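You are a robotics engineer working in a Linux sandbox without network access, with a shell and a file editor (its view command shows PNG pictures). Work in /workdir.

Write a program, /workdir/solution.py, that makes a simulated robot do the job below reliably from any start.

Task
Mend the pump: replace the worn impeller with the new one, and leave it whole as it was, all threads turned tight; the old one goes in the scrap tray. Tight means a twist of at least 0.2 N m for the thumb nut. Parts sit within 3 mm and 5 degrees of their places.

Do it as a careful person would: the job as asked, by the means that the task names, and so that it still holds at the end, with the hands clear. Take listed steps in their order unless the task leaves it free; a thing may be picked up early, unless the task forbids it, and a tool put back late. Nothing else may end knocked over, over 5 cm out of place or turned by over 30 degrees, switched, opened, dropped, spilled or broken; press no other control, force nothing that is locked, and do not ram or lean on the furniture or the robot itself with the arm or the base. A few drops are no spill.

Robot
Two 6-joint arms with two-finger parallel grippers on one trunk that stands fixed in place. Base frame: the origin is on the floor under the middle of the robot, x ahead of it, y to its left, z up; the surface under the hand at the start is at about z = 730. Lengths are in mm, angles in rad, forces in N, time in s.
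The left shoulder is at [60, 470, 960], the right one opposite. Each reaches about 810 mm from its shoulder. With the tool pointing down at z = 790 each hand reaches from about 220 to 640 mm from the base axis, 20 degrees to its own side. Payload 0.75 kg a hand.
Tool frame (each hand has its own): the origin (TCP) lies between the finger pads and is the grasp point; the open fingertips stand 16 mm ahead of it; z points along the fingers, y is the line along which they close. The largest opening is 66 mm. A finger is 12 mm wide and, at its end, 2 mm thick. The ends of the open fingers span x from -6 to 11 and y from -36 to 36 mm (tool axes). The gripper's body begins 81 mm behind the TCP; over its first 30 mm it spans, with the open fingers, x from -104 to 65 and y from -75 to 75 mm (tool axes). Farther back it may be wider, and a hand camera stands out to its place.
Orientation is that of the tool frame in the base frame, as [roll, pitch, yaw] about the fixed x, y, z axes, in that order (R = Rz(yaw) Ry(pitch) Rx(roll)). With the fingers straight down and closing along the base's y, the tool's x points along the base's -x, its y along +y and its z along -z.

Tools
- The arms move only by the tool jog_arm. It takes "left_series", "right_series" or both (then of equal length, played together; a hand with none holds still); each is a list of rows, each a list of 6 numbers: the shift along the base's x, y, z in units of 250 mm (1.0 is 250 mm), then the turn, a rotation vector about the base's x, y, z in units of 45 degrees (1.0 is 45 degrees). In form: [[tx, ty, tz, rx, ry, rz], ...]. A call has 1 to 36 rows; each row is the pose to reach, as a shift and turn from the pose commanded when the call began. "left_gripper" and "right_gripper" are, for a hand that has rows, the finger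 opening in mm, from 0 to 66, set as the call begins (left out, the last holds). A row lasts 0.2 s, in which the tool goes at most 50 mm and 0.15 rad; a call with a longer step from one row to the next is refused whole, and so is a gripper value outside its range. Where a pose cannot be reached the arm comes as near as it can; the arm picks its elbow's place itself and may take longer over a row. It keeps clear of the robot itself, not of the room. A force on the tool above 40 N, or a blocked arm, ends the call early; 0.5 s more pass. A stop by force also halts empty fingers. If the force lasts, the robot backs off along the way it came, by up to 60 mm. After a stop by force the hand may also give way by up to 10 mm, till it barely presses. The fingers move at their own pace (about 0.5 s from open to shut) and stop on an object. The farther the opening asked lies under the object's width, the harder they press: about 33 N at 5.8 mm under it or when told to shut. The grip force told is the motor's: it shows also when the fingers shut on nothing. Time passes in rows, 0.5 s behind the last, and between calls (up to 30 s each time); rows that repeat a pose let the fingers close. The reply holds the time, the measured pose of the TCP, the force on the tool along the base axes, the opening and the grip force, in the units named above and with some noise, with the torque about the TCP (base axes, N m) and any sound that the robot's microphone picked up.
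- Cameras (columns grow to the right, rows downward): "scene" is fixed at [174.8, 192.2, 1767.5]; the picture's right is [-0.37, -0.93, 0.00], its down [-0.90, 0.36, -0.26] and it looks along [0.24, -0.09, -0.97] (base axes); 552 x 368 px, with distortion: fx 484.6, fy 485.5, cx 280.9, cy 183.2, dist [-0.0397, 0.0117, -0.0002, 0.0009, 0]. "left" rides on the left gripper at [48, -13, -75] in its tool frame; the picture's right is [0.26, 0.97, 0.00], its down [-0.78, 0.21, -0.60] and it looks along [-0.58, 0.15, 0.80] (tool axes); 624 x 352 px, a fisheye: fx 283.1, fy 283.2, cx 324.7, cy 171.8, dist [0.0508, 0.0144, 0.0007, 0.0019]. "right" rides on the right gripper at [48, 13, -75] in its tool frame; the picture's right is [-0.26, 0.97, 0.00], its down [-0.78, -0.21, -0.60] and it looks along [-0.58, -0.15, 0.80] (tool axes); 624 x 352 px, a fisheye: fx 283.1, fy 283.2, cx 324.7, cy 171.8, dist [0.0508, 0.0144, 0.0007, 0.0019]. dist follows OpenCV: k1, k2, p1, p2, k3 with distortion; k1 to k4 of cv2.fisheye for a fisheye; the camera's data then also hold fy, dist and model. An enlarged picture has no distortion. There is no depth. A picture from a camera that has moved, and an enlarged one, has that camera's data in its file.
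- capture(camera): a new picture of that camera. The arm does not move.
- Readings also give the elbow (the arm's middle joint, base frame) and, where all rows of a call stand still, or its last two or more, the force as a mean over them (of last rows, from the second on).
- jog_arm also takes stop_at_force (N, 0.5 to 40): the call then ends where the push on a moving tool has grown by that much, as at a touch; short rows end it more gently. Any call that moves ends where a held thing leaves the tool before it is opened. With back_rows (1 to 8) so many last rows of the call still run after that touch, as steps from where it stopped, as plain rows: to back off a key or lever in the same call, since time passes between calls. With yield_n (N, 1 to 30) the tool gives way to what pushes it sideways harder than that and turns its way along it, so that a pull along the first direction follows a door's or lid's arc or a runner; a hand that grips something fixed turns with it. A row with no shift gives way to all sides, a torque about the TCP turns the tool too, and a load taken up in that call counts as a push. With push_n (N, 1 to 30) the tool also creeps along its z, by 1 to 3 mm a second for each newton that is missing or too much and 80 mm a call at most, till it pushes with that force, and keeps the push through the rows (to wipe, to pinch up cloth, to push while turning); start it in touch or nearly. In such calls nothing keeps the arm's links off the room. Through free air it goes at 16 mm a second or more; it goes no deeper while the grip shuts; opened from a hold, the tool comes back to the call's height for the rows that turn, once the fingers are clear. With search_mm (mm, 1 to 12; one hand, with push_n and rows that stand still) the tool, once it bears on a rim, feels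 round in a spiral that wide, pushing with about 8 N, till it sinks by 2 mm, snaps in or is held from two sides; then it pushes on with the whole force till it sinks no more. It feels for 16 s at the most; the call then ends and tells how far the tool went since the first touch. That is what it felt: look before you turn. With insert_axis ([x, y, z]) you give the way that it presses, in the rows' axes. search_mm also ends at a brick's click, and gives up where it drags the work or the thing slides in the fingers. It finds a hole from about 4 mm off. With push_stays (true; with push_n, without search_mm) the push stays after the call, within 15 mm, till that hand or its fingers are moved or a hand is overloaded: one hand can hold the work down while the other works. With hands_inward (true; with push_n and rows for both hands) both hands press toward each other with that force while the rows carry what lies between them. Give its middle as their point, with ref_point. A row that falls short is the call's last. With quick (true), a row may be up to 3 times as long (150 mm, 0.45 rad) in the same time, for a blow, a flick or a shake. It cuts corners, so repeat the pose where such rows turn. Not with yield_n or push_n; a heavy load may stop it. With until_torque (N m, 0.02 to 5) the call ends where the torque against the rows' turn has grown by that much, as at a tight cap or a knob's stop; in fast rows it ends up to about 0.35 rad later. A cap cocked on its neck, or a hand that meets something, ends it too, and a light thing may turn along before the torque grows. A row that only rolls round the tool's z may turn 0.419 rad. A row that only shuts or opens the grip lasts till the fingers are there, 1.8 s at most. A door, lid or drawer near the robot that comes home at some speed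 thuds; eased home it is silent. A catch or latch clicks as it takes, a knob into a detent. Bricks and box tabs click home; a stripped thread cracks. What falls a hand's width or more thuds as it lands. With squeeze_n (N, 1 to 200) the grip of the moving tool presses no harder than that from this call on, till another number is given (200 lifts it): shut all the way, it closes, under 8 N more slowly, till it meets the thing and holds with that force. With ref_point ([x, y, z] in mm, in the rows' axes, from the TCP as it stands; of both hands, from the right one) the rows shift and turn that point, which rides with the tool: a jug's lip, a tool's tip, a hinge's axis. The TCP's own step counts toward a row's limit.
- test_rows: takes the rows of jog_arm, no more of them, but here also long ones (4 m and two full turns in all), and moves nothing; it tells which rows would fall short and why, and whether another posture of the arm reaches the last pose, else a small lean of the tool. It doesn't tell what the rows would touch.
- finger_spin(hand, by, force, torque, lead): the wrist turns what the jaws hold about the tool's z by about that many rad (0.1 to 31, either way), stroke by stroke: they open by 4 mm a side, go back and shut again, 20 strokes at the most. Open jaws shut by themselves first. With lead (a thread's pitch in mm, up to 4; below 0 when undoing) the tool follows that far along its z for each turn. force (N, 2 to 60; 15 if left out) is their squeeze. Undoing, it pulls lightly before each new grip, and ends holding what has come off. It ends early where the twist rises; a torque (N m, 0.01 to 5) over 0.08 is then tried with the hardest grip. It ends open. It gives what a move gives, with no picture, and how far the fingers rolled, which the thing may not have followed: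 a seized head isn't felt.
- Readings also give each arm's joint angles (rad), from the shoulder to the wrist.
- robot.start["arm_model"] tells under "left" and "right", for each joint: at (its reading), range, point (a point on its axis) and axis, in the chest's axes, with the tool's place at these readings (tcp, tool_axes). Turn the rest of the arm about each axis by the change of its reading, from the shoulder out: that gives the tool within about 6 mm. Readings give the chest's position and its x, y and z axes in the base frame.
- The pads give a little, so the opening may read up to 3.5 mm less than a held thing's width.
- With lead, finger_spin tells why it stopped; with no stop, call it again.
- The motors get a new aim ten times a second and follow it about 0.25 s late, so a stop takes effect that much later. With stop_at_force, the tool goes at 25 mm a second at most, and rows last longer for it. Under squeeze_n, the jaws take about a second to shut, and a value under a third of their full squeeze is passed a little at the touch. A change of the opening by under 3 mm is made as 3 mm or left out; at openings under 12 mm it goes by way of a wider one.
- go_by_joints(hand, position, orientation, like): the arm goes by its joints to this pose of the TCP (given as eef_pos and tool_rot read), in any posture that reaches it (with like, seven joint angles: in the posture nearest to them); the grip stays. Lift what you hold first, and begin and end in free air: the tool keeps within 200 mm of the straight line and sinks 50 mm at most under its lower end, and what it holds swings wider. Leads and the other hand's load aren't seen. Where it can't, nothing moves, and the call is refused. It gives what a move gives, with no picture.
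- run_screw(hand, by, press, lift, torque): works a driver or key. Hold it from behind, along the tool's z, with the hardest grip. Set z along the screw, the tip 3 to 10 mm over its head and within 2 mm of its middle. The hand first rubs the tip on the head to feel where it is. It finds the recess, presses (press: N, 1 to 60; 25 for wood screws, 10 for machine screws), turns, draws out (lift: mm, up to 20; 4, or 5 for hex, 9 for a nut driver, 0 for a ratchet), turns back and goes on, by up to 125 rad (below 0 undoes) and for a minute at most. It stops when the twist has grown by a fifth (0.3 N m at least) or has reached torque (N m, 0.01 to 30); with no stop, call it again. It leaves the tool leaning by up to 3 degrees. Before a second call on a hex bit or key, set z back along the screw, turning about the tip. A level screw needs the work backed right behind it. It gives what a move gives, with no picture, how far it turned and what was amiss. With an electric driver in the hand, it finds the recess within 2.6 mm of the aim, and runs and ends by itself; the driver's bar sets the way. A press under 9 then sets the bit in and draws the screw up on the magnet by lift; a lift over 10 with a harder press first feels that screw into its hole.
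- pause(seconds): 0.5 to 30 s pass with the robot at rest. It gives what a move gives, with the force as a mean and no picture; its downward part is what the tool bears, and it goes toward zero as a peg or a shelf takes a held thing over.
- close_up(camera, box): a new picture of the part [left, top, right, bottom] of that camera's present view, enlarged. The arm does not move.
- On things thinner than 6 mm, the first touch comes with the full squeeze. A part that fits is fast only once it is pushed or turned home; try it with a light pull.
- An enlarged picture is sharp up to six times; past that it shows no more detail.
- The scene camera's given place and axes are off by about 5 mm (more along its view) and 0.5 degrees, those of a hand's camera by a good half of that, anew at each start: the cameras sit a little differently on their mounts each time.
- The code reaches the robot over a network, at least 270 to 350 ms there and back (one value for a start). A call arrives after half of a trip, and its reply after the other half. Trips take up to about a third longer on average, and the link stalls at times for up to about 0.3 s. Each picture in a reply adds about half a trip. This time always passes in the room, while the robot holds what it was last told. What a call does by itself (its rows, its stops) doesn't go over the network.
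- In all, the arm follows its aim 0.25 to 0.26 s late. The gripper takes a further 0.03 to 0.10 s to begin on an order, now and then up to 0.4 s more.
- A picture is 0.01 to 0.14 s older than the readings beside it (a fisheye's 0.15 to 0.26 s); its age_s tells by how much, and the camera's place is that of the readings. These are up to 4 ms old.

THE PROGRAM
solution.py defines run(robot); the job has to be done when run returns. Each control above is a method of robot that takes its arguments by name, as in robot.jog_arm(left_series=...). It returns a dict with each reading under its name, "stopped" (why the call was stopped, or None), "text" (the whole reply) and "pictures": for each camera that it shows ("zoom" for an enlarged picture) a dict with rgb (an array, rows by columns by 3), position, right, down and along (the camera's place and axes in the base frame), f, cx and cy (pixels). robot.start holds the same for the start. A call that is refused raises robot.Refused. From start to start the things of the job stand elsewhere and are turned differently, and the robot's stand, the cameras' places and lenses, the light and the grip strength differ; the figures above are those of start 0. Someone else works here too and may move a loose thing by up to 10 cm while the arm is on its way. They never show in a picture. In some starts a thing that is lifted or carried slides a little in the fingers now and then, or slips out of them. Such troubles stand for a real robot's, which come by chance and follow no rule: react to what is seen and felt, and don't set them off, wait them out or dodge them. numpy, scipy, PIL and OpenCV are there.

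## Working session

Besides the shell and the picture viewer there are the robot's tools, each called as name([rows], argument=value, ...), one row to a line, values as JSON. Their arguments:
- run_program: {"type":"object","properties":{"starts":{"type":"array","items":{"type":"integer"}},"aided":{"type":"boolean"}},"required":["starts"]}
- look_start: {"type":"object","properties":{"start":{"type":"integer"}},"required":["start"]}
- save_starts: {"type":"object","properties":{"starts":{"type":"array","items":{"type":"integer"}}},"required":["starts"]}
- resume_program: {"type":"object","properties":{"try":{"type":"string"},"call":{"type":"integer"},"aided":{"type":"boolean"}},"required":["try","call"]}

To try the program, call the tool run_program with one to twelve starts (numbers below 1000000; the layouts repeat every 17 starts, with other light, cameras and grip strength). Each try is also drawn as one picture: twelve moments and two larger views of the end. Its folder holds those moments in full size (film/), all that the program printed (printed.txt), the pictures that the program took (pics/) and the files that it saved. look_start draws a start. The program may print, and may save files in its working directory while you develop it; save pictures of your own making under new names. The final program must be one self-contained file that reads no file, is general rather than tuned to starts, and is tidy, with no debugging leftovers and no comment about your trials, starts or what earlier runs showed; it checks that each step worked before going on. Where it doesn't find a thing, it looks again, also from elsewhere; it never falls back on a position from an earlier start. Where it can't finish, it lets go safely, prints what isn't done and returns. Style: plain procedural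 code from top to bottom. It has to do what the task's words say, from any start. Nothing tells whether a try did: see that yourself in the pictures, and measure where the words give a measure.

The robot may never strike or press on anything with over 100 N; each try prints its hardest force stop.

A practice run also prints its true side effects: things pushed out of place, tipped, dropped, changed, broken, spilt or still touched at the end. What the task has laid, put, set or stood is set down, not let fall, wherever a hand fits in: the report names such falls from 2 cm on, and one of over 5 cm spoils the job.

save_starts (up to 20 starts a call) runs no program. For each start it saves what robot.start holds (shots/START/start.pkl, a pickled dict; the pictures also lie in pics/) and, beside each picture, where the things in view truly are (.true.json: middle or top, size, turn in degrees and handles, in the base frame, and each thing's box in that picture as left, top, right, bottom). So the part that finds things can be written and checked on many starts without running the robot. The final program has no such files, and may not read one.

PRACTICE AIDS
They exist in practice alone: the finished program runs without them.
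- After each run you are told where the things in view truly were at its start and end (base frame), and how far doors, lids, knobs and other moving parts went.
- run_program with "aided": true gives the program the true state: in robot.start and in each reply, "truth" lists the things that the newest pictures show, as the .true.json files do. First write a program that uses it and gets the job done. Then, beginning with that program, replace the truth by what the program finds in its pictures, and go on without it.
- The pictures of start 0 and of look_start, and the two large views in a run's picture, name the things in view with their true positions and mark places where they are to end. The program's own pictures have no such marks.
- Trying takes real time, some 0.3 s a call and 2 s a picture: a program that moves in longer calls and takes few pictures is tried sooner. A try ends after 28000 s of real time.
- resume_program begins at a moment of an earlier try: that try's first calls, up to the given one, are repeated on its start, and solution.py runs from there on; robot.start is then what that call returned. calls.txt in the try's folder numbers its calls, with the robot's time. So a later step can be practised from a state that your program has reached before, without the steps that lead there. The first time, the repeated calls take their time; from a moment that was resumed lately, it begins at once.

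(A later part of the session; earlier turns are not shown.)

```bash
cd /workdir; cat src/p4*.py src/p5*.py
```

```text
# ---------------------------------------------------------------- pictures

TONE_MIX = np.array([[0.33, 0.33, 0.33], [0.9, 0, -0.9], [-0.75, 1.5, -0.75]])


def tone(colours):
    """Brightness and two hues, on a scale on which differences hardly depend on the light."""
    return np.log(colours + 20.0) @ TONE_MIX.T


def given_pose(picture):
    left, _, right = np.linalg.svd(np.array([picture["right"], picture["down"], picture["along"]]).T)
    return make_pose(picture["position"], left @ right)


def make_view(picture, pose, hiding=()):
    """A picture with its lens, the camera's pose and the things known to stand in the way."""
    grain = 1 if picture.get("model") else 2
    image = cv2.GaussianBlur(picture["rgb"].astype(np.float32), (0, 0), 0.7 * grain)
    return Record(image=image, grain=grain, pose=pose, hiding=list(hiding), model=picture.get("model"),
                  focal=np.array([picture["f"], picture.get("fy", picture["f"])]),
                  middle=np.array([picture["cx"], picture["cy"]]), lens=np.array(picture.get("dist", [0.0] * 5)))


def project(view, points):
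    local = carried(inverse(view.pose), points)
    if view.model == "fisheye":
        angle = np.arctan2(length(local[..., :2]), local[..., 2])
        flat = unit(local[..., :2]) * (angle * np.polyval([*view.lens[::-1], 1], angle ** 2))[..., None]
    else:
        flat = local[..., :2] / np.maximum(local[..., 2:], 1.0)
        square = np.minimum((flat ** 2).sum(-1, keepdims=True), 1.0)
        flat = flat * (1 + square * (view.lens[0] + square * view.lens[1]))
    return flat * view.focal + view.middle


def in_picture(view, pixels, margin=4):
    return ((pixels > margin) & (pixels < np.array(view.image.shape[1::-1]) - 1 - margin)).all(-1)


def sample(image, pixels):
    return cv2.remap(image, pixels.astype(np.float32), None, cv2.INTER_LINEAR, borderMode=cv2.BORDER_REPLICATE)


def visible_edges(view, thing, others):
    """The thing's edge points that should show, each with its normal in the picture and its step in tone."""
    eye = view.pose[:3, 3]
    rows = outline(thing.solids, carried(inverse(thing.pose), eye))
    points, directions = carried(thing.pose, rows[:, :3]), rows[:, 3:] @ thing.pose[:3, :3].T
    pixels = project(view, points)
    normals = unit(project(view, points + 0.1 * directions) - pixels) @ [[0, -1], [1, 0]]
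    aside = unit(np.cross(points - eye, directions))
    aside *= np.sign(((project(view, points + 0.1 * aside) - pixels) * normals).sum(1))[:, None]
    aside *= (1.5 * view.grain / view.focal[0] * length(points - eye))[:, None]
    rays = unit(np.vstack([points, points - aside, points + aside]) - eye)
    distance, colours = cast([thing, *others, *view.hiding], eye, rays)
    _, before, after = np.split(tone(colours), 3)
    keep = (in_picture(view, pixels) & (distance[:len(points)] > length(points - eye) - 3)
            & (length(np.cross(unit(points - eye), directions)) > 0.2))
    if not thing.shiny:
        keep &= length(after - before) > 0.3
    steps = np.nan_to_num(after - before) * (not thing.shiny)
    return Record(points=rows[keep, :3], normals=normals[keep], steps=steps[keep])


def likeness(seen, expected):
    """From 0 to 1: how well steps in tone agree with the expected ones. Where zero is expected, any step does."""
    along = np.clip((seen * unit(expected)).sum(-1), 0, None)
    agreement = along ** 2 / (length(seen) + 1e-6) / (0.5 * length(expected) + 1e-6)
    return np.tanh(np.where(length(expected) > 0, agreement, length(seen) / 0.15))


def match_edges(view, pixels, edges, reach):
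    """For each edge point the likeliest edge in the picture along its normal, and the trust in it."""
    offsets = np.arange(-reach - 2, reach + 2.01, 0.5)
    profile = sample(view.image, pixels[:, None] + view.grain * offsets[:, None] * edges.normals[:, None])
    tones = tone(profile)
    slope = length(profile[:, 4:-2] - profile[:, 2:-4])
    before, here, after = slope[:, :-2], slope[:, 1:-1], slope[:, 2:]
    offsets = offsets[4:-4]
    score = (likeness(tones[:, 7:-1] - tones[:, 1:-7], edges.steps[:, None])
             * ((here >= before) & (here > after)) * np.exp(-0.5 * (offsets / reach) ** 2))
    fine = offsets + 0.25 * np.clip((before - after) / np.minimum(before - 2 * here + after, -1e-6), -1, 1)
    best = np.arange(len(pixels)), score.argmax(1)
    return pixels + view.grain * fine[best][:, None] * edges.normals, np.where(score[best] > 0.15, score[best], 0)


def best_shift(view, pixels, edges, reach):
    """The shift of the whole outline in the picture at which it fits best."""
    span = view.grain * np.arange(-reach, reach + 0.01, 1.5)
    shifts = np.stack(np.meshgrid(span, span), -1).reshape(-1, 2)
    few = slice(None, None, len(pixels) // 300 + 1)
    before, after = (tone(sample(view.image, (pixels + side * view.grain * edges.normals)[few, None] + shifts))
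                     for side in (-2, 2))
    return shifts[likeness(after - before, edges.steps[few, None]).mean(0).argmax()]


def best_heading(view, thing, others):
    """The thing's pose, turned about its own axis to where most of its edges are found."""
    def merit(pose):
        edges = visible_edges(view, altered(thing, pose=pose), others)
        if len(edges.points) < 12:
            return -np.inf
        return (match_edges(view, project(view, carried(pose, edges.points)), edges, 2)[1] - 0.3).sum()

    return max((thing.pose @ upright([0, 0, 0], turn) for turn in 0.035 * np.arange(-45, 45)), key=merit)


def no_fit(thing):
    return Record(pose=thing.pose, share=0.0, count=0, expected=0, least_share=0.0)


def fit(view, thing, others, spread, reach=12, find_edges=visible_edges):
    """Fits the thing's pose to the view; spread says how far each of its six numbers may be off.

    Gives the pose, its covariance, the count and share of the expected edge points that were found,
    and that share among the edges that run in the direction in which it is least.
    """
    change, prior = np.zeros(6), np.diag(np.array(spread, float) ** -2)
    trial = altered(thing)
    for stage, window in enumerate((6, 4, 2.5, 2) if reach else (3, 2)):
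        edges = find_edges(view, trial, others)
        if len(edges.points) < 12:
            return no_fit(thing)
        pixels = project(view, carried(trial.pose, edges.points))
        if reach and stage == 0:
            pixels += best_shift(view, pixels, edges, reach)
        targets, trust = match_edges(view, pixels, edges, window)

        def misses(guess):
            shown = project(view, carried(nudged(thing.pose, guess), edges.points))
            return ((shown - targets) * edges.normals).sum(1) / view.grain

        for step in range(8):
            miss = misses(change)
            slopes = np.array([(misses(change + probe) - miss) / probe.max()
                               for probe in np.diag([0.01] * 3 + [1e-4] * 3)])
            scale = max(0.5, 2 * (window + reach * (stage == 0)) * 0.55 ** step)
            weighted = slopes * trust / (1 + (miss / scale) ** 2) ** 2
            information = weighted @ slopes.T + prior
            change = change - np.linalg.solve(information, weighted @ miss + prior @ change)
        trial.pose = nudged(thing.pose, change)
    play = 0.6 * view.focal[0] / view.grain / length(carried(trial.pose, edges.points) - view.pose[:3, 3])
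    found = (trust > 0) & (np.abs(misses(change)) < np.clip(play, 1, 1.6))
    across = (edges.normals @ circle(1, 24).T) ** 4 + 1e-6
    return Record(pose=trial.pose, covariance=np.linalg.inv(information), share=found.mean(), count=found.sum(),
                  expected=len(found), least_share=(found @ across / across.sum(0)).min())


def look_alikes(view, thing, ground, radius, headings):
    """Poses within radius of the thing's own where the view has its colours, the likeliest first."""
    eye, centre = view.pose[:3, 3], thing.pose[:3, 3]
    cell, half = thing.radius / 14, 19
    tile = min(radius, 0.2 * length(eye - centre))
    span = half + int(tile / cell) + 1
    steps = np.arange(-span, span + 1) * cell
    grid = np.stack([*np.meshgrid(steps, steps), np.full((len(steps),) * 2, thing.face)], -1)
    inner = slice(span - half, span + half + 1)
    image = cv2.GaussianBlur(view.image, (0, 0), 0.4 * cell * view.focal[0] / length(eye - centre))
    count = int(np.ceil((radius - tile) / (2 * tile)))
    found = []
    for index in np.ndindex(2 * count + 1, 2 * count + 1):
        middle = centre + 2 * tile * np.array([index[0] - count, index[1] - count, 0])
        pixels, rays = project(view, middle + grid), unit(middle + grid - eye)
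        shown = in_picture(view, pixels, 0)
        shown &= np.isinf(cast(view.hiding, eye, rays.reshape(-1, 3))[0]).reshape(shown.shape)
        if shown.sum() < 600:
            continue
        real = tone(sample(image, pixels)).astype(np.float32)
        real[~shown] = np.median(real[shown], 0)
        for heading in headings:
            trial = altered(thing, pose=upright(middle, heading))
            model = tone(cast([trial, ground], eye, rays[inner, inner].reshape(-1, 3))[1])
            model = np.nan_to_num(model - np.nanmean(model, 0)).astype(np.float32)
            model = cv2.GaussianBlur(model.reshape(2 * half + 1, -1, 3), (0, 0), 0.7)
            contrast = cv2.matchTemplate(real, model, cv2.TM_CCOEFF) / ((model ** 2).sum() + 1e-6)
            score = cv2.matchTemplate(real, model, cv2.TM_CCOEFF_NORMED) * np.clip(2 * contrast, 0, 1)
            row, column = np.unravel_index(score.argmax(), score.shape)
            found.append((score.max(), upright(middle + [steps[column + half], steps[row + half], 0], heading)))
    return [pose for score, pose in sorted(found, key=lambda item: -item[0]) if score > 0.3]


# ---------------------------------------------------------------- arms

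JOINTS = [0, 1, 3, 4, 5, 6]
WRIST_TO_TCP = 200.0
EASY_REACH, EASY_LADEN_REACH = 590.0, 566.0
FULL_REACH, FULL_LADEN_REACH = 598.0, 580.0


def read_pose(reply, side):
    roll, pitch, yaw = reply[side + "_tool_rot"]
    return make_pose(reply[side + "_eef_pos"], rotation([0, 0, yaw]) @ rotation([0, pitch, 0]) @ rotation([roll, 0, 0]))


def make_arm(robot, side):
    """An arm's model and state. offsets, shift and mount are what calibration finds."""
    model, sign = robot.start["arm_model"][side], 1 if side == "left" else -1
    chest = np.array(robot.start["chest position"])
    left, _, right = np.linalg.svd(np.array(model["tool_axes"]).T)
    tool, camera = read_pose(robot.start, side), given_pose(robot.start["pictures"][side])
    mount = make_pose([48.2, -12.7 * sign, -74.6], tool[:3, :3].T @ camera[:3, :3])
    arm = Record(robot=robot, side=side, sign=sign, zero=np.array(model["at"])[JOINTS],
                 points=np.array(model["point"])[JOINTS] + chest, axes=unit(np.array(model["axis"])[JOINTS]),
                 home=make_pose(model["tcp"] + chest, left @ right), given_mount=mount, mount=mount,
                 camera_shift=camera[:3, 3] - (tool @ mount)[:3, 3], offsets=np.zeros(6), shift=np.zeros(3),
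                 trim=np.zeros(6), lens=robot.start["pictures"][side], calibrated=False, held=None, grasp=None,
                 heard="", barred=[])
    take_readings(arm, robot.start)
    arm.aim = arm.joints
    return arm


def forward(arm, joints):
    """The tool's pose at these joint angles, and its change with each of them."""
    pose, axes, points = np.eye(4), [], []
    for axis, point, angle in zip(arm.axes, arm.points, joints - arm.zero):
        axes.append(pose[:3, :3] @ axis)
        points.append(carried(pose, point))
        turn = rotation(axis * angle)
        pose = pose @ make_pose(point - turn @ point, turn)
    pose = pose @ arm.home
    return pose, np.c_[np.cross(axes, pose[:3, 3] - points), axes].T


def backward(arm, pose, joints):
    """The joint angles near the given ones that bring the tool nearest to the pose."""
    weights = np.array([1, 1, 1, 200, 200, 200])
    for _ in range(40):
        reached, slopes = forward(arm, joints)
        slopes = slopes * weights[:, None]
        step = np.linalg.solve(slopes.T @ slopes + np.eye(6), slopes.T @ (difference(pose, reached) * weights))
        joints = joints + step * min(1.0, 0.3 / (np.abs(step).max() + 1e-12))
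        if np.abs(step).max() < 1e-5:
            break
    return joints


def tool_pose(arm, joints=None):
    """Where the tool truly is at these joint readings, or at the present ones."""
    return make_pose(arm.shift) @ forward(arm, (arm.joints if joints is None else joints) + arm.offsets)[0]


def bearing(arm, position):
    away = position - arm.points[1] - arm.shift
    return np.arctan2(away[1], away[0])


def joints_for(arm, pose, near=None):
    """The joint readings at which the tool truly has the pose: near the given ones, or with the forearm upright."""
    if near is None:
        outward = bearing(arm, pose[:3, 3])
        roll = wrapped(np.arctan2(-pose[1, 0], -pose[0, 0]) - outward)
        near = joints_for(arm, pose, np.array([-arm.sign * outward, 0.4, 1.2, 0, 1.5, arm.sign * roll]))
        if np.cos(near[3]) < 0:
            near[3:] = near[3] + np.pi, -near[4], near[5] + np.pi
        near = wrapped(near)
    return backward(arm, make_pose(-arm.shift) @ pose, near + arm.offsets) - arm.offsets


def hand_pose(position, heading, lean=0.0):
    """The tool pointing down, with the camera looking along heading and the fingers leant that way."""
    return make_pose(position, rotation(heading * UP) @ rotation([0, -lean, 0]) @ np.diag([-1.0, 1, -1]))


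def needed_lean(arm, pose, reach):
    """How far the tool has to lean outward about its TCP for the wrist to be within reach."""
    for lean in np.arange(0, 0.7, 0.005):
        if length(carried(leant(arm, pose, lean), -WRIST_TO_TCP * UP) - arm.shift - arm.points[1]) <= reach:
            break
    return lean


def leant(arm, pose, lean):
    outward = bearing(arm, pose[:3, 3])
    return nudged(pose, lean * np.array([0, 0, 0, np.sin(outward), -np.cos(outward), 0]))


def take_readings(arm, reply):
    side = arm.side
    arm.joints = backward(arm, read_pose(reply, side), np.array(reply[side + "_joint angles"])[JOINTS])
    arm.force, arm.torque = np.array(reply[side + "_ft_force"]), np.array(reply[side + "_torque"])
    arm.width, arm.squeeze = reply[side + "_grip_width"], reply[side + "_grip_force"]
    arm.heard += reply.get("heard") or ""
    if arm.held:
        arm.held.pose = tool_pose(arm) @ arm.grasp


def holds(arm, part):
    return abs(arm.width + 1.0 - part.width) < 3 and arm.squeeze > 10


def is_laden(arm):
    return arm.held is not None and arm.held.heavy


def lead(arm, joints, way=0.0):
    """How far the aim has to lie from the joints to bear their sag and to move them the given way."""
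    reach = length((forward(arm, joints)[0][:3, 3] - arm.points[1])[:2])
    sag = np.array([0, -0.051 * reach, -6.5, 0, 0, 0]) + is_laden(arm) * np.array([0, -0.009 * reach, -2, 0, 0, 0])
    friction = np.array([2.3, 8 + 0.027 * reach, 5.5, 2.3, 4.5, 2.5])
    return arm.trim + (sag + way * friction) / 1000


def anchor(arm):
    """Sets the robot's aim to a known pose, at which the arm stays where it is."""
    arm.aim = arm.joints + lead(arm, arm.joints)
    pose = forward(arm, arm.aim)[0]
    angles = [np.arctan2(pose[2, 1], pose[2, 2]), -np.arcsin(pose[2, 0]), np.arctan2(pose[1, 0], pose[0, 0])]
    try:
        take_readings(arm, arm.robot.go_by_joints(hand=arm.side, position=pose[:3, 3].tolist(),
                                                  orientation=[float(angle) for angle in angles]))
    except arm.robot.Refused:
        arm.aim = arm.joints


def send(arm, changes, aim, opening=None, **options):
    """One call whose rows are these changes of pose, and which ends at the aim. Tells if a torque stopped it."""
    options[arm.side + "_series"] = (np.array(changes) / ([250] * 3 + [np.pi / 4] * 3)).tolist()
    if opening is not None:
        options[arm.side + "_gripper"] = float(np.clip(opening, 0, 66))
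    reply = arm.robot.jog_arm(**options)
    take_readings(arm, reply)
    arm.aim = aim
    stop = reply["stopped"] or ("out of reach" if "out of reach" in reply["text"] else "")
    if stop:
        anchor(arm)
    if arm.held and not holds(arm, arm.held):
        raise RuntimeError("the %s slipped out of the fingers" % arm.held.name)
    if stop == "out of reach":
        arm.barred.append(tool_pose(arm))
    if stop and "torque grew" not in stop:
        raise RuntimeError("the %s arm fell short: %s" % (arm.side, stop))
    return bool(stop)


def play(arm, aims, opening=None):
    start, changes, turn = forward(arm, arm.aim)[0], [], np.zeros(3)
    for aim in aims:
        change = difference(forward(arm, aim)[0], start)
        turn = min((change[3:], change[3:] - 2 * np.pi * unit(change[3:])), key=lambda way: length(way - turn))
        changes.append(np.r_[change[:3], turn])
    send(arm, changes, aims[-1], opening)


def follow(arm, path, opening=None):
    """Moves through joint readings, leading each joint by its sag and friction. Tells which way each last went.

    The shoulder of an outstretched arm has little strength to spare, so it is raised only slowly.
    """
    aims, passed, way = [], arm.joints, np.zeros(6)
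    for joints in path:
        moving = np.abs(joints - passed) > 0.0004
        way, passed = np.where(moving, np.sign(joints - passed), way), np.where(moving, joints, passed)
        aims.append(joints + lead(arm, joints, way))
    aims += [aims[-1], passed + lead(arm, passed)]
    rows = [arm.aim]
    for aim in aims:
        step = difference(forward(arm, aim)[0], forward(arm, rows[-1])[0])
        strain = (rows[-1][1] - aim[1]) / 0.02 if aim[2] < 1.0 else 0
        count = int(max(length(step[:3]) / 48, length(step[3:]) / 0.145, strain))
        rows += list(np.linspace(rows[-1], aim, count + 2)[1:])
    for first in range(1, len(rows), 30):
        play(arm, rows[first:first + 30], opening)
    return way


def straight_path(arm, goal, step):
    """Joint readings that take the tool along a straight line to the goal, easing off at the end."""
    start, end = tool_pose(arm)[:3, 3], joints_for(arm, goal)
    turned = np.abs(end - arm.joints)
    rows = max(length(goal[:3, 3] - start) / step, (turned[0] + turned[3] + turned[5]) / 0.13, turned.max() / 0.1)
    rows = int(np.ceil(rows + 1e-6))
    shares = np.arange(1, rows + 1) / rows
    if rows > 1 and step > 10:
        shares = np.r_[0.4 / rows, shares[:-1], 1 - 0.3 / rows, 1]
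    path = []
    for share in shares:
        joints = arm.joints + share * (end - arm.joints)
        pose = make_pose(start + share * (goal[:3, 3] - start), tool_pose(arm, joints)[:3, :3])
        path.append(joints_for(arm, pose, joints))
    return path


def move(arm, goal, step=35.0, opening=None, free=True):
    """Moves the tool straight to the goal by step mm a row. In free air what it misses by trims the aim."""
    lean = needed_lean(arm, goal, FULL_LADEN_REACH if is_laden(arm) else FULL_REACH)
    path = straight_path(arm, leant(arm, goal, lean), step)
    way = follow(arm, path, opening)
    if free:
        arm.trim += 0.2 * np.abs(way) * np.clip(path[-1] - arm.joints, -0.01, 0.01)


def settle(arm, goal, tolerance=0.6):
    """Brings the tool exactly to a goal close by, sparing the shoulder, whose friction is the largest."""
    weights, costs = np.array([1, 1, 0.6, 60, 60, 60]), np.diag([5.0, 200, 20, 5, 5, 5])
    for _ in range(4):
        miss = difference(goal, tool_pose(arm))
        if length(miss[:2]) < tolerance and abs(miss[2]) < 2 * tolerance and length(miss[3:]) < 0.012:
            return
        slopes = forward(arm, arm.joints + arm.offsets)[1] * weights[:, None]
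        step = np.linalg.solve(slopes.T @ slopes + costs ** 2, slopes.T @ (miss * weights))
        if abs(step[1]) < 0.0015:
            slopes[:, 1] = 0
            step = np.linalg.solve(slopes.T @ slopes + costs ** 2, slopes.T @ (miss * weights))
        target = arm.joints + step
        way = follow(arm, [target])
        arm.trim += 0.2 * np.abs(way) * np.clip(target - arm.joints, -0.004, 0.004)


def set_fingers(arm, opening, rows=3):
    send(arm, np.zeros((rows, 6)), arm.aim, opening)


def roll(arm, end, opening=None, step=0.41, **options):
    """Sets the fingers, waits for them, and turns the last joint alone to the angle end, by step a row."""
    angle = end - arm.aim[5]
    axis = forward(arm, arm.aim)[1][3:, 5]
    shares = np.r_[np.zeros(0 if opening is None else 3), np.linspace(0, 1, int(abs(angle) / step) + 2)[1:]]
    return send(arm, np.outer(shares, np.r_[0, 0, 0, angle * axis]), np.r_[arm.aim[:5], end], opening, **options)
```

```bash
cd /workdir; cat src/p6*.py src/p8*.py
```

```text
# ---------------------------------------------------------------- looking and calibrating

FREE = (40, 40, 40, 0.2, 0.2, 0.2)
STANDING = (20, 20, 0.7, 0.002, 0.002, 0.1)
HALF_HIDDEN = (2, 2, 0.7, 0.002, 0.002, 0.02)
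FROM_AFAR = (20, 20, 5, 0.005, 0.005, 0.2)
LYING = (20, 20, 0.7, 0.05, 0.05, 0.2)
TIPPED = (20, 20, 8, 0.3, 0.3, 0.2)
IN_HAND = (1.5, 1.5, 1.5, 0.01, 0.01, 0.03)
SLID = (5, 5, 5, 0.12, 0.12, 0.1)
TRAVEL_HEIGHT = BOARD_TOP + 182


def hand_view(arm, picture):
    """The view of a picture of the arm's camera; its given place also tells the joints' newest readings."""
    tool = make_pose(-arm.camera_shift) @ given_pose(picture) @ inverse(arm.given_mount)
    arm.joints = backward(arm, tool, arm.joints)
    fingers = make_fingers(arm.width)
    fingers.pose = tool_pose(arm)
    if arm.held:
        arm.held.pose = fingers.pose @ arm.grasp
    return make_view(picture, fingers.pose @ arm.mount, [fingers])


def look(arm):
    return hand_view(arm, arm.robot.capture(camera=arm.side)["pictures"][arm.side])


def enlarge(robot, camera, view, thing):
    """An enlarged picture of the thing and of what is round it."""
    middle = carried(thing.pose, thing.face * UP)
    limits = np.array(view.image.shape[1::-1])
    half = view.focal[0] * (1.3 * thing.radius + 28) / length(middle - view.pose[:3, 3])
    size = int(np.clip(2 * half, 70, limits.min()))
    corner = np.clip(project(view, middle) - size / 2, 0, limits - size).astype(int).tolist()
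    return robot.close_up(camera=camera, box=corner + [edge + size for edge in corner])["pictures"]["zoom"]


def look_closely(arm, thing):
    if not is_small(thing):
        return look(arm)
    lens = make_view(arm.lens, tool_pose(arm) @ arm.mount)
    return hand_view(arm, enlarge(arm.robot, arm.side, lens, thing))


def scene_view(picture):
    return make_view(picture, given_pose(picture))


def support(result):
    """How strongly a fit is borne out: by the edge points that were found, less those that were not."""
    return 3 * result.count - result.expected


def best_fit(view, bench, thing, poses, spread, enough=0.7):
    """The best of the fits that begin at these poses. The round body of a part with ears fits at any heading."""
    best, known = no_fit(thing), [bench.ground, *others(bench, thing)]
    for pose in poses:
        result = fit(view, altered(thing, pose=pose), known, spread)
        if result.share > best.share and (thing.rolls or abs(result.pose[2, 2]) > 0.7):
            best = result
        if best.share > enough:
            break
    if has_ears(thing) and spread[5] >= 0.1 and best.share > 0.3 and abs(best.pose[2, 2]) > 0.7:
        turned = altered(thing, pose=best_heading(view, altered(thing, pose=best.pose), known))
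        best = max(best, fit(view, turned, known, spread), key=support)
    return best


def is_found(thing, result):
    enough = 0.75 if thing.shiny else 0.4 if thing.name == "pump" else 0.5
    return result.share > enough and result.least_share > 0.15 and result.count > 25


def fallen_poses(part):
    """How a part may lie at its place: tipped any way or, if it is small, on its head or side."""
    tilts = [(0, 0), *circle(0.25, 4), *circle(0.6, 6)]
    if is_small(part):
        tilts = [(np.pi, 0), *tilts, *circle(np.pi / 2, 10), *circle(2.7, 5)]
    standing = upright(middle_of(part), heading_of(part.pose))
    return [nudged(standing, [0, 0, 0, *tilt, 0]) @ make_pose(-part.face / 2 * UP) for tilt in tilts]


def lying_poses(bench, part):
    """How a large part may lie on the ground at its place: on its back, or on its side and one of its ears."""
    radius, top = part.solids[0].radius, max(solid.high for solid in part.solids)
    place = [*middle_of(part)[:2], ground_level(bench, part, part.pose[:3, 3])]
    heading = np.arctan2(-part.pose[0, 1], part.pose[1, 1])
    poses = [upright(place, heading) @ make_pose(top * UP, rotation([0, np.pi, 0]))]
    if part.rolls:
        for turn, side, rolled in product((0, 0.25, -0.25), (1, -1), (0.2, -0.2)):
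            tipped = make_pose([-side * top / 2, 0, radius], rotation([0, side * np.pi / 2, 0]) @ rotation(rolled * UP))
            poses.append(upright(place, heading + turn) @ tipped)
    return poses


def identify(view, bench, thing, spread):
    """Fits a thing that stands about at its pose or, if it is a part, one that has fallen there."""
    turns = (0, 0.13, -0.13, np.pi / 2) if thing.headings > 1 and spread is FROM_AFAR else (0,)
    poses = [thing.pose @ upright([0, 0, 0], turn) for turn in turns]
    result = best_fit(view, bench, thing, poses, TIPPED if tilt_of(thing.pose) > 0.01 else spread)
    enough, gain = (0.88, 0.06) if is_small(thing) else (0.66, 0.12)
    if thing.seat is not None and result.share < enough:
        fallen = best_fit(view, bench, thing, fallen_poses(thing), TIPPED, enough + 0.04)
        if is_small(thing):
            fallen = best_fit(view, bench, thing, [fallen.pose], TIPPED)
        else:
            fallen = max(fallen, best_fit(view, bench, thing, lying_poses(bench, thing), LYING), key=support)
        if fallen.share > result.share + gain:
            return fallen
    return result


def note_pose(bench, thing, pose):
    """Notes where the thing is. If it is nearly upright it stands, at the nearer of its two like headings."""
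    if tilt_of(pose) < 0.06:
        last = 0.0 if thing.pose is None else heading_of(thing.pose)
        pose = upright(pose[:3, 3], last + wrapped(2 * (heading_of(pose) - last)) / 2)
    if thing.name == "pump":
        put_pump(bench, pose)
    else:
        thing.pose = pose


def sight(arm, bench, thing):
    """Fits the thing, or the pump if it sits on that, where it is thought to be. Tells whether it is there."""
    thing = assembly(bench) if thing.seated or thing is bench.pump else thing
    result = identify(look_closely(arm, thing), bench, thing, HALF_HIDDEN if arm.held else STANDING)
    if arm.held and result.count < 70:
        return result.expected < 40 or result.share > 0.3
    if is_found(thing, result):
        note_pose(bench, thing, result.pose)
    return is_found(thing, result)


def guesses(bench, thing, view, centre, radius):
    """Poses within radius of centre at which the view shows the thing's like.

    The leaflet with its drawings is left out, and so is what is known to stand on the board or table.
    Higher up, the thing is seen against the dark pump or the board.
    """
    on_ground = centre[2] == BOARD_TOP
    if on_ground:
        known, colours = [other for other in others(bench, thing) if other is not bench.tray], [WOOD, BLUE]
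    else:
        known, colours = [nut for nut in bench.nuts if nut is not thing], [GREEN, WOOD]
    if bench.pump.pose is not None:
        known.append(make_leaflet(bench.pump.pose))
    headings = np.arange(thing.headings) * np.pi / thing.headings
    trial, view = altered(thing, pose=upright(centre)), altered(view, hiding=view.hiding + known)
    for colour in colours:
        poses = look_alikes(view, trial, make_plane(centre[2], colour), radius, headings)
        for pose in [pose for pose in poses if is_over_table(bench, pose)][:3]:
            level = ground_level(bench, thing, pose[:3, 3]) if on_ground else centre[2]
            ray = pose[:3, 3] - view.pose[:3, 3]
            yield nudged(pose, [*ray * (level - centre[2]) / ray[2], 0, 0, 0])


def spot(bench, thing, poses, closer_view):
    """Makes sure in a closer view of each pose whether the thing is there. Gives its pose, or None."""
    for pose in poses:
        trial = altered(thing, pose=pose)
        result = identify(closer_view(trial), bench, trial, FROM_AFAR)
        if is_found(thing, result) and result.count > min(1.25 * thing.radius, 70):
            return result.pose


def spot_from_afar(bench, thing):
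    view = scene_view(bench.robot.capture(camera="scene")["pictures"]["scene"])
    pose = spot(bench, thing, guesses(bench, thing, view, np.array([430, 50, BOARD_TOP]), 420),
                lambda trial: scene_view(enlarge(bench.robot, "scene", view, trial)))
    if pose is not None:
        note_pose(bench, thing, upright([*pose[:2, 3], ground_level(bench, thing, pose[:3, 3])], heading_of(pose)))
    return pose is not None


def spot_from_hand(arm, bench, thing, place, turn):
    """Looks for the thing round the place, from above and from the side given by turn. A part may lie on the pump."""
    def poses():
        near_pump = thing.seat is not None and length(place - bench.pump.pose[:2, 3]) < 200
        if near_pump:
            yield bench.pump.pose @ thing.seat
        yield from guesses(bench, thing, view, np.r_[place, BOARD_TOP], 150)
        if near_pump:
            for height in (thing.entry, thing.entry - 11, thing.seat[2, 3], 8, 85, 135):
                yield from guesses(bench, thing, view, carried(bench.pump.pose, height * UP), 90)

    heading = bearing(arm, np.r_[place, 0]) + turn
    lift(arm)
    move(arm, hand_pose([*(place - circle(60, 1, heading)[0]), TRAVEL_HEIGHT + 40], heading),
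         opening=None if arm.held else 66)
    view = look(arm)
    pose = spot(bench, thing, poses(), lambda trial: look_closely(arm, trial) if is_small(thing) else view)
    if pose is not None:
        note_pose(bench, thing, pose)
    return pose is not None


def search(bench, thing):
    """Looks for a thing round its last place, then with the scene camera, then with each hand all over the table."""
    thing = assembly(bench) if thing.seated or thing is bench.pump else thing
    if thing.pose is not None:
        if any(spot_from_hand(bench.arm, bench, thing, thing.pose[:2, 3], turn) for turn in (0, 1.0, -1.0)):
            return
    rest(bench.arm)
    if spot_from_afar(bench, thing):
        return
    swing_arms(bench, 1.0)
    found = spot_from_afar(bench, thing)
    swing_arms(bench, -1.0)
    if found:
        return
    for arm in (bench.left, bench.right):
        found = any(spot_from_hand(arm, bench, thing, np.array([x, arm.sign * y]), 0)
                    for x, y in [(380, 470), (520, 420), (520, 230), (360, 230), (380, 60)])
        rest(arm)
        if found:
            return
    raise RuntimeError("the %s is not to be found" % thing.name)


def lift(arm):
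    """Takes the hand straight up to where it clears everything."""
    here = tool_pose(arm)
    if here[2, 3] < TRAVEL_HEIGHT - 8:
        move(arm, raised(here, TRAVEL_HEIGHT - here[2, 3]), 25)


def rest(arm):
    """Takes the hand up and aside, out of the way of the other arm and of the scene camera."""
    pose = hand_pose(arm.points[1] + [270, arm.sign * 130, 50], arm.sign * 0.45)
    if length(difference(pose, tool_pose(arm))) > 30:
        lift(arm)
        move(arm, pose, 45)


def swing_arms(bench, angle):
    """Turns both resting arms outward about their first joints."""
    for arm in (bench.left, bench.right):
        follow(arm, np.linspace(arm.joints, arm.joints - [angle, 0, 0, 0, 0, 0], 12)[1:])


def solve_calibration(arm, bench, sightings, mount, mount_spread):
    """Finds the joints' offsets, the arm's shift and the camera's mount that explain the sightings of the pump."""
    spread = np.r_[np.full(6, 0.05), np.full(3, 15.0), mount_spread]

    def misses(guess):
        arm.offsets, arm.shift, arm.mount = guess[:6], guess[6:9], nudged(mount, guess[9:])
        rows = [guess / spread]
        for joints, seen, covariance in sightings:
            noise = np.linalg.cholesky(covariance + np.diag([0.2] * 3 + [0.0015] * 3) ** 2)
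            miss = difference(tool_pose(arm, joints) @ arm.mount @ seen, bench.pump.pose)
            rows.append(np.linalg.solve(noise, miss))
        return np.concatenate(rows)

    misses(least_squares(misses, np.zeros(15), x_scale=spread, loss="soft_l1", f_scale=2.0).x)


def sight_pump(view, bench):
    """Fits the pump to a view whose direction may still be off by several degrees."""
    whole, eye = assembly(bench), view.pose[:3, 3]
    result = best_fit(view, bench, whole, [whole.pose], FREE)
    if result.share > 0.7:
        return result
    poses = [whole.pose]
    for pose in look_alikes(view, whole, bench.ground, 60, heading_of(whole.pose) + np.array([0, 0.08, -0.08]))[:4]:
        expected, seen = (unit(place[:3, 3] + whole.face * UP - eye) for place in (whole.pose, pose))
        swing = make_pose(eye, rotation(np.cross(expected, seen))) @ make_pose(-eye)
        poses += [swing @ make_pose(whole.pose[:3, 3], pose[:3, :3]), pose]
    return best_fit(view, bench, whole, poses, FREE)


def stations(arm, bench):
    """Hand poses from which the camera sees the pump in several different ways."""
    centre = bench.pump.pose[:3, 3]
    outward = bearing(arm, centre)
    beyond = length((centre - arm.points[1])[:2]) - 600
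    poses = []
    for back, height, turn, lean in [(90, 250, 0, 0.1), (40, 200, 1.3, 0), (40, 200, -1.3, 0), (140, 190, 0, 0.4),
                                     (50, 190, 0.5, 0), (60, 220, -0.5, 0), (100, 230, 0.8, 0.2)]:
        if beyond > 0:
            back, turn, lean = back + beyond, 0.4 * turn, lean + 0.1 + beyond / 500
        pose = hand_pose(centre + [*circle(-back, 1, outward)[0], height], outward + turn)
        poses.append(leant(arm, pose, lean))
    return poses


def calibrate(arm, bench):
    """Looks at the pump from several poses, and at the fingers, to learn where the hand truly is."""
    sightings, brightest = [], 0
    for pose in stations(arm, bench):
        move(arm, pose, opening=66)
        view = look(arm)
        brightest = np.maximum(brightest, view.image)
        result = sight_pump(view, bench)
        if result.share > 0.55 and result.count > 100:
            sightings.append((arm.joints, inverse(view.pose) @ result.pose, result.covariance))
            solve_calibration(arm, bench, sightings, arm.given_mount, [2.5] * 3 + [0.005] * 3)
        if len(sightings) == 4:
            break
    view.image, view.pose = brightest, arm.given_mount
    fingers = max((fit(view, Record(pose=make_pose(depth * UP)), [], [4] * 3 + [0.005] * 3, 20, finger_edges)
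                   for depth in (0, -3, 3, -6, 6)), key=lambda result: result.share)
    if len(sightings) < 2 or fingers.share < 0.75:
        bench.missing = bench.pump
        raise RuntimeError("the %s hand's camera could not be calibrated" % arm.side)
    solve_calibration(arm, bench, sightings, inverse(fingers.pose) @ arm.given_mount, [0.25] * 3 + [0.003] * 3)
    arm.calibrated = True


def take_over(bench, arm):
    """Gets the other arm out of the way, and this one ready."""
    rest(bench.right if arm is bench.left else bench.left)
    bench.arm = arm
    if not arm.calibrated:
        calibrate(arm, bench)


# ---------------------------------------------------------------- the steps of the job

def survey(bench):
    """Finds the things of the job and calibrates the left arm, which does the fine work."""
    for arm in (bench.right, bench.left):
        anchor(arm)
        rest(arm)
    for thing in (bench.pump, bench.tray, bench.new):
        if thing.pose is None:
            search(bench, thing)
    take_over(bench, bench.left)


def take_off(bench, part, wish):
    """Takes a part off the pump and stands it on the board."""
    if bench.left.held or part.pose[2, 3] > BOARD_TOP + 20:
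        park(bench.left, bench, part, wish, [bench.left])


def take_off_nut(bench, nut, wish):
    if not bench.left.held and is_near_seat(bench, nut):
        nut.seated = True
        undo(bench.left, bench, nut)
    take_off(bench, nut, wish)


def scrap(bench):
    """Lays the worn impeller in the middle of the tray."""
    tray, worn = bench.tray, bench.worn
    arm = better_arm(bench, tray)

    def over_tray():
        return hand_pose(tray.pose[:3, 3], bearing(arm, tray.pose[:3, 3]))

    def in_tray(back=0.0):
        pose = putting_pose(arm, bench, carried(tray.pose, 4 * UP))
        return nudged(pose, [*back * pose[:2, 0], 0, 0, 0, 0])

    make_handy(arm, bench, worn)
    approach(arm, bench, tray, over_tray, 150)
    pick(arm, bench, worn, tray.pose)
    approach(arm, bench, tray, lambda: in_tray(20), 65)
    move(arm, raised(in_tray(), 50))
    set_down(arm, bench, carried(tray.pose, 4 * UP))
    approach(arm, bench, tray, over_tray, 130)
    place = carried(inverse(tray.pose), worn.pose[:3, 3])
    if length(place[:2]) > 25 or place[2] > 9 or tilt_of(worn.pose) > 0.06:
        raise RuntimeError("the worn impeller is not well in the tray")


def install(bench, part):
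    """Takes a part from the board and puts it on its seat."""
    arm = bench.left

    def over_seat():
        seat = bench.pump.pose @ part.seat
        heading = bearing(arm, seat[:3, 3]) + best_turn(arm, part, seat)
        return pinch_pose(carried(seat, part.pinch * UP), heading, lean_for(arm, seat, part.heavy))

    if not part.seated:
        make_handy(arm, bench, part)
        if not is_small(part):
            approach(arm, bench, bench.pump, over_seat, 65)
        pick(arm, bench, part, bench.pump.pose @ part.seat)
        if is_overturned(part):
            raise RuntimeError("the %s has to be stood up first" % part.name)
        arm.heard = ""
        goal = insert(arm, bench)
        if part is bench.cap:
            press_home(arm, goal)
        part.seated = True
        release(arm, part, min(part.width + 9, 66))
        put_pump(bench, bench.pump.pose)
    else:
        travel(arm, bench, raised(over_seat(), HOVER), 66)
    if not is_on_seat(arm, bench, part):
        part.seated = False
        raise RuntimeError("the %s is not on its seat" % part.name)


def fasten(bench, nut):
    """Puts a thumb nut on its stud and turns it tight."""
    if not nut.seated:
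        install(bench, nut)
    tighten(bench.left, bench, nut)
    if not is_on_seat(bench.left, bench, nut):
        raise RuntimeError("the %s is tight but not down" % nut.name)


def recover(bench):
    """Frees the hand after a mishap, and looks for what has fallen or was moved."""
    arm = bench.arm
    if arm.held and not holds(arm, arm.held):
        bench.missing, arm.held = arm.held, None
        bench.missing.pose = upright([*bench.missing.pose[:2, 3], BOARD_TOP], heading_of(bench.missing.pose))
    if not arm.held:
        set_fingers(arm, np.clip(arm.width + 8, NUT_OPEN, 66))
    if tool_pose(arm)[2, 3] < TRAVEL_HEIGHT - 20:
        move(arm, raised(tool_pose(arm), 20), 5, free=False)
    lift(arm)
    if bench.missing:
        search(bench, bench.missing)
        if is_on_pump(bench.missing):
            sight(arm, bench, bench.pump)
        bench.missing = None


def attempt(bench, step, *arguments):
    """Does a step, and after a mishap does it again. Tells whether it got done."""
    for mishaps in range(8):
        try:
            if mishaps:
                recover(bench)
            step(bench, *arguments)
            return True
        except (RuntimeError, bench.robot.Refused) as trouble:
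            print("Trouble: %s." % trouble)
    return False


def withdraw(bench):
    """Puts down what is still held and takes both hands away."""
    arm = bench.arm
    if arm.held:
        park(arm, bench, arm.held, HANDOVER, [arm])
    rest(arm)


def run(robot):
    bench = make_bench(robot)
    right_nut, left_nut = bench.nuts
    steps = [("find the pump, the tray and the new impeller", survey),
             ("take off the right thumb nut", take_off_nut, right_nut, (-70, 180)),
             ("take off the left thumb nut", take_off_nut, left_nut, (0, 180)),
             ("take off the strainer", take_off, bench.strainer, (-80, 305)),
             ("take off the cover", take_off, bench.cover, (50, 305)),
             ("pull off the hub cap", take_off, bench.cap, (70, 180)),
             ("lay the worn impeller in the scrap tray", scrap),
             ("fit the new impeller", install, bench.new),
             ("press on the hub cap", install, bench.cap),
             ("fit the cover", install, bench.cover),
             ("fit the strainer", install, bench.strainer),
             ("tighten the right thumb nut", fasten, right_nut),
             ("tighten the left thumb nut", fasten, left_nut)]
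    while steps and attempt(bench, *steps[0][1:]):
        steps.pop(0)
    bench.missing = None
    if not attempt(bench, withdraw):
        print("The hands could not be taken clear.")
    print("Not done: %s." % "; ".join(step[0] for step in steps) if steps else "The pump is mended.")
```

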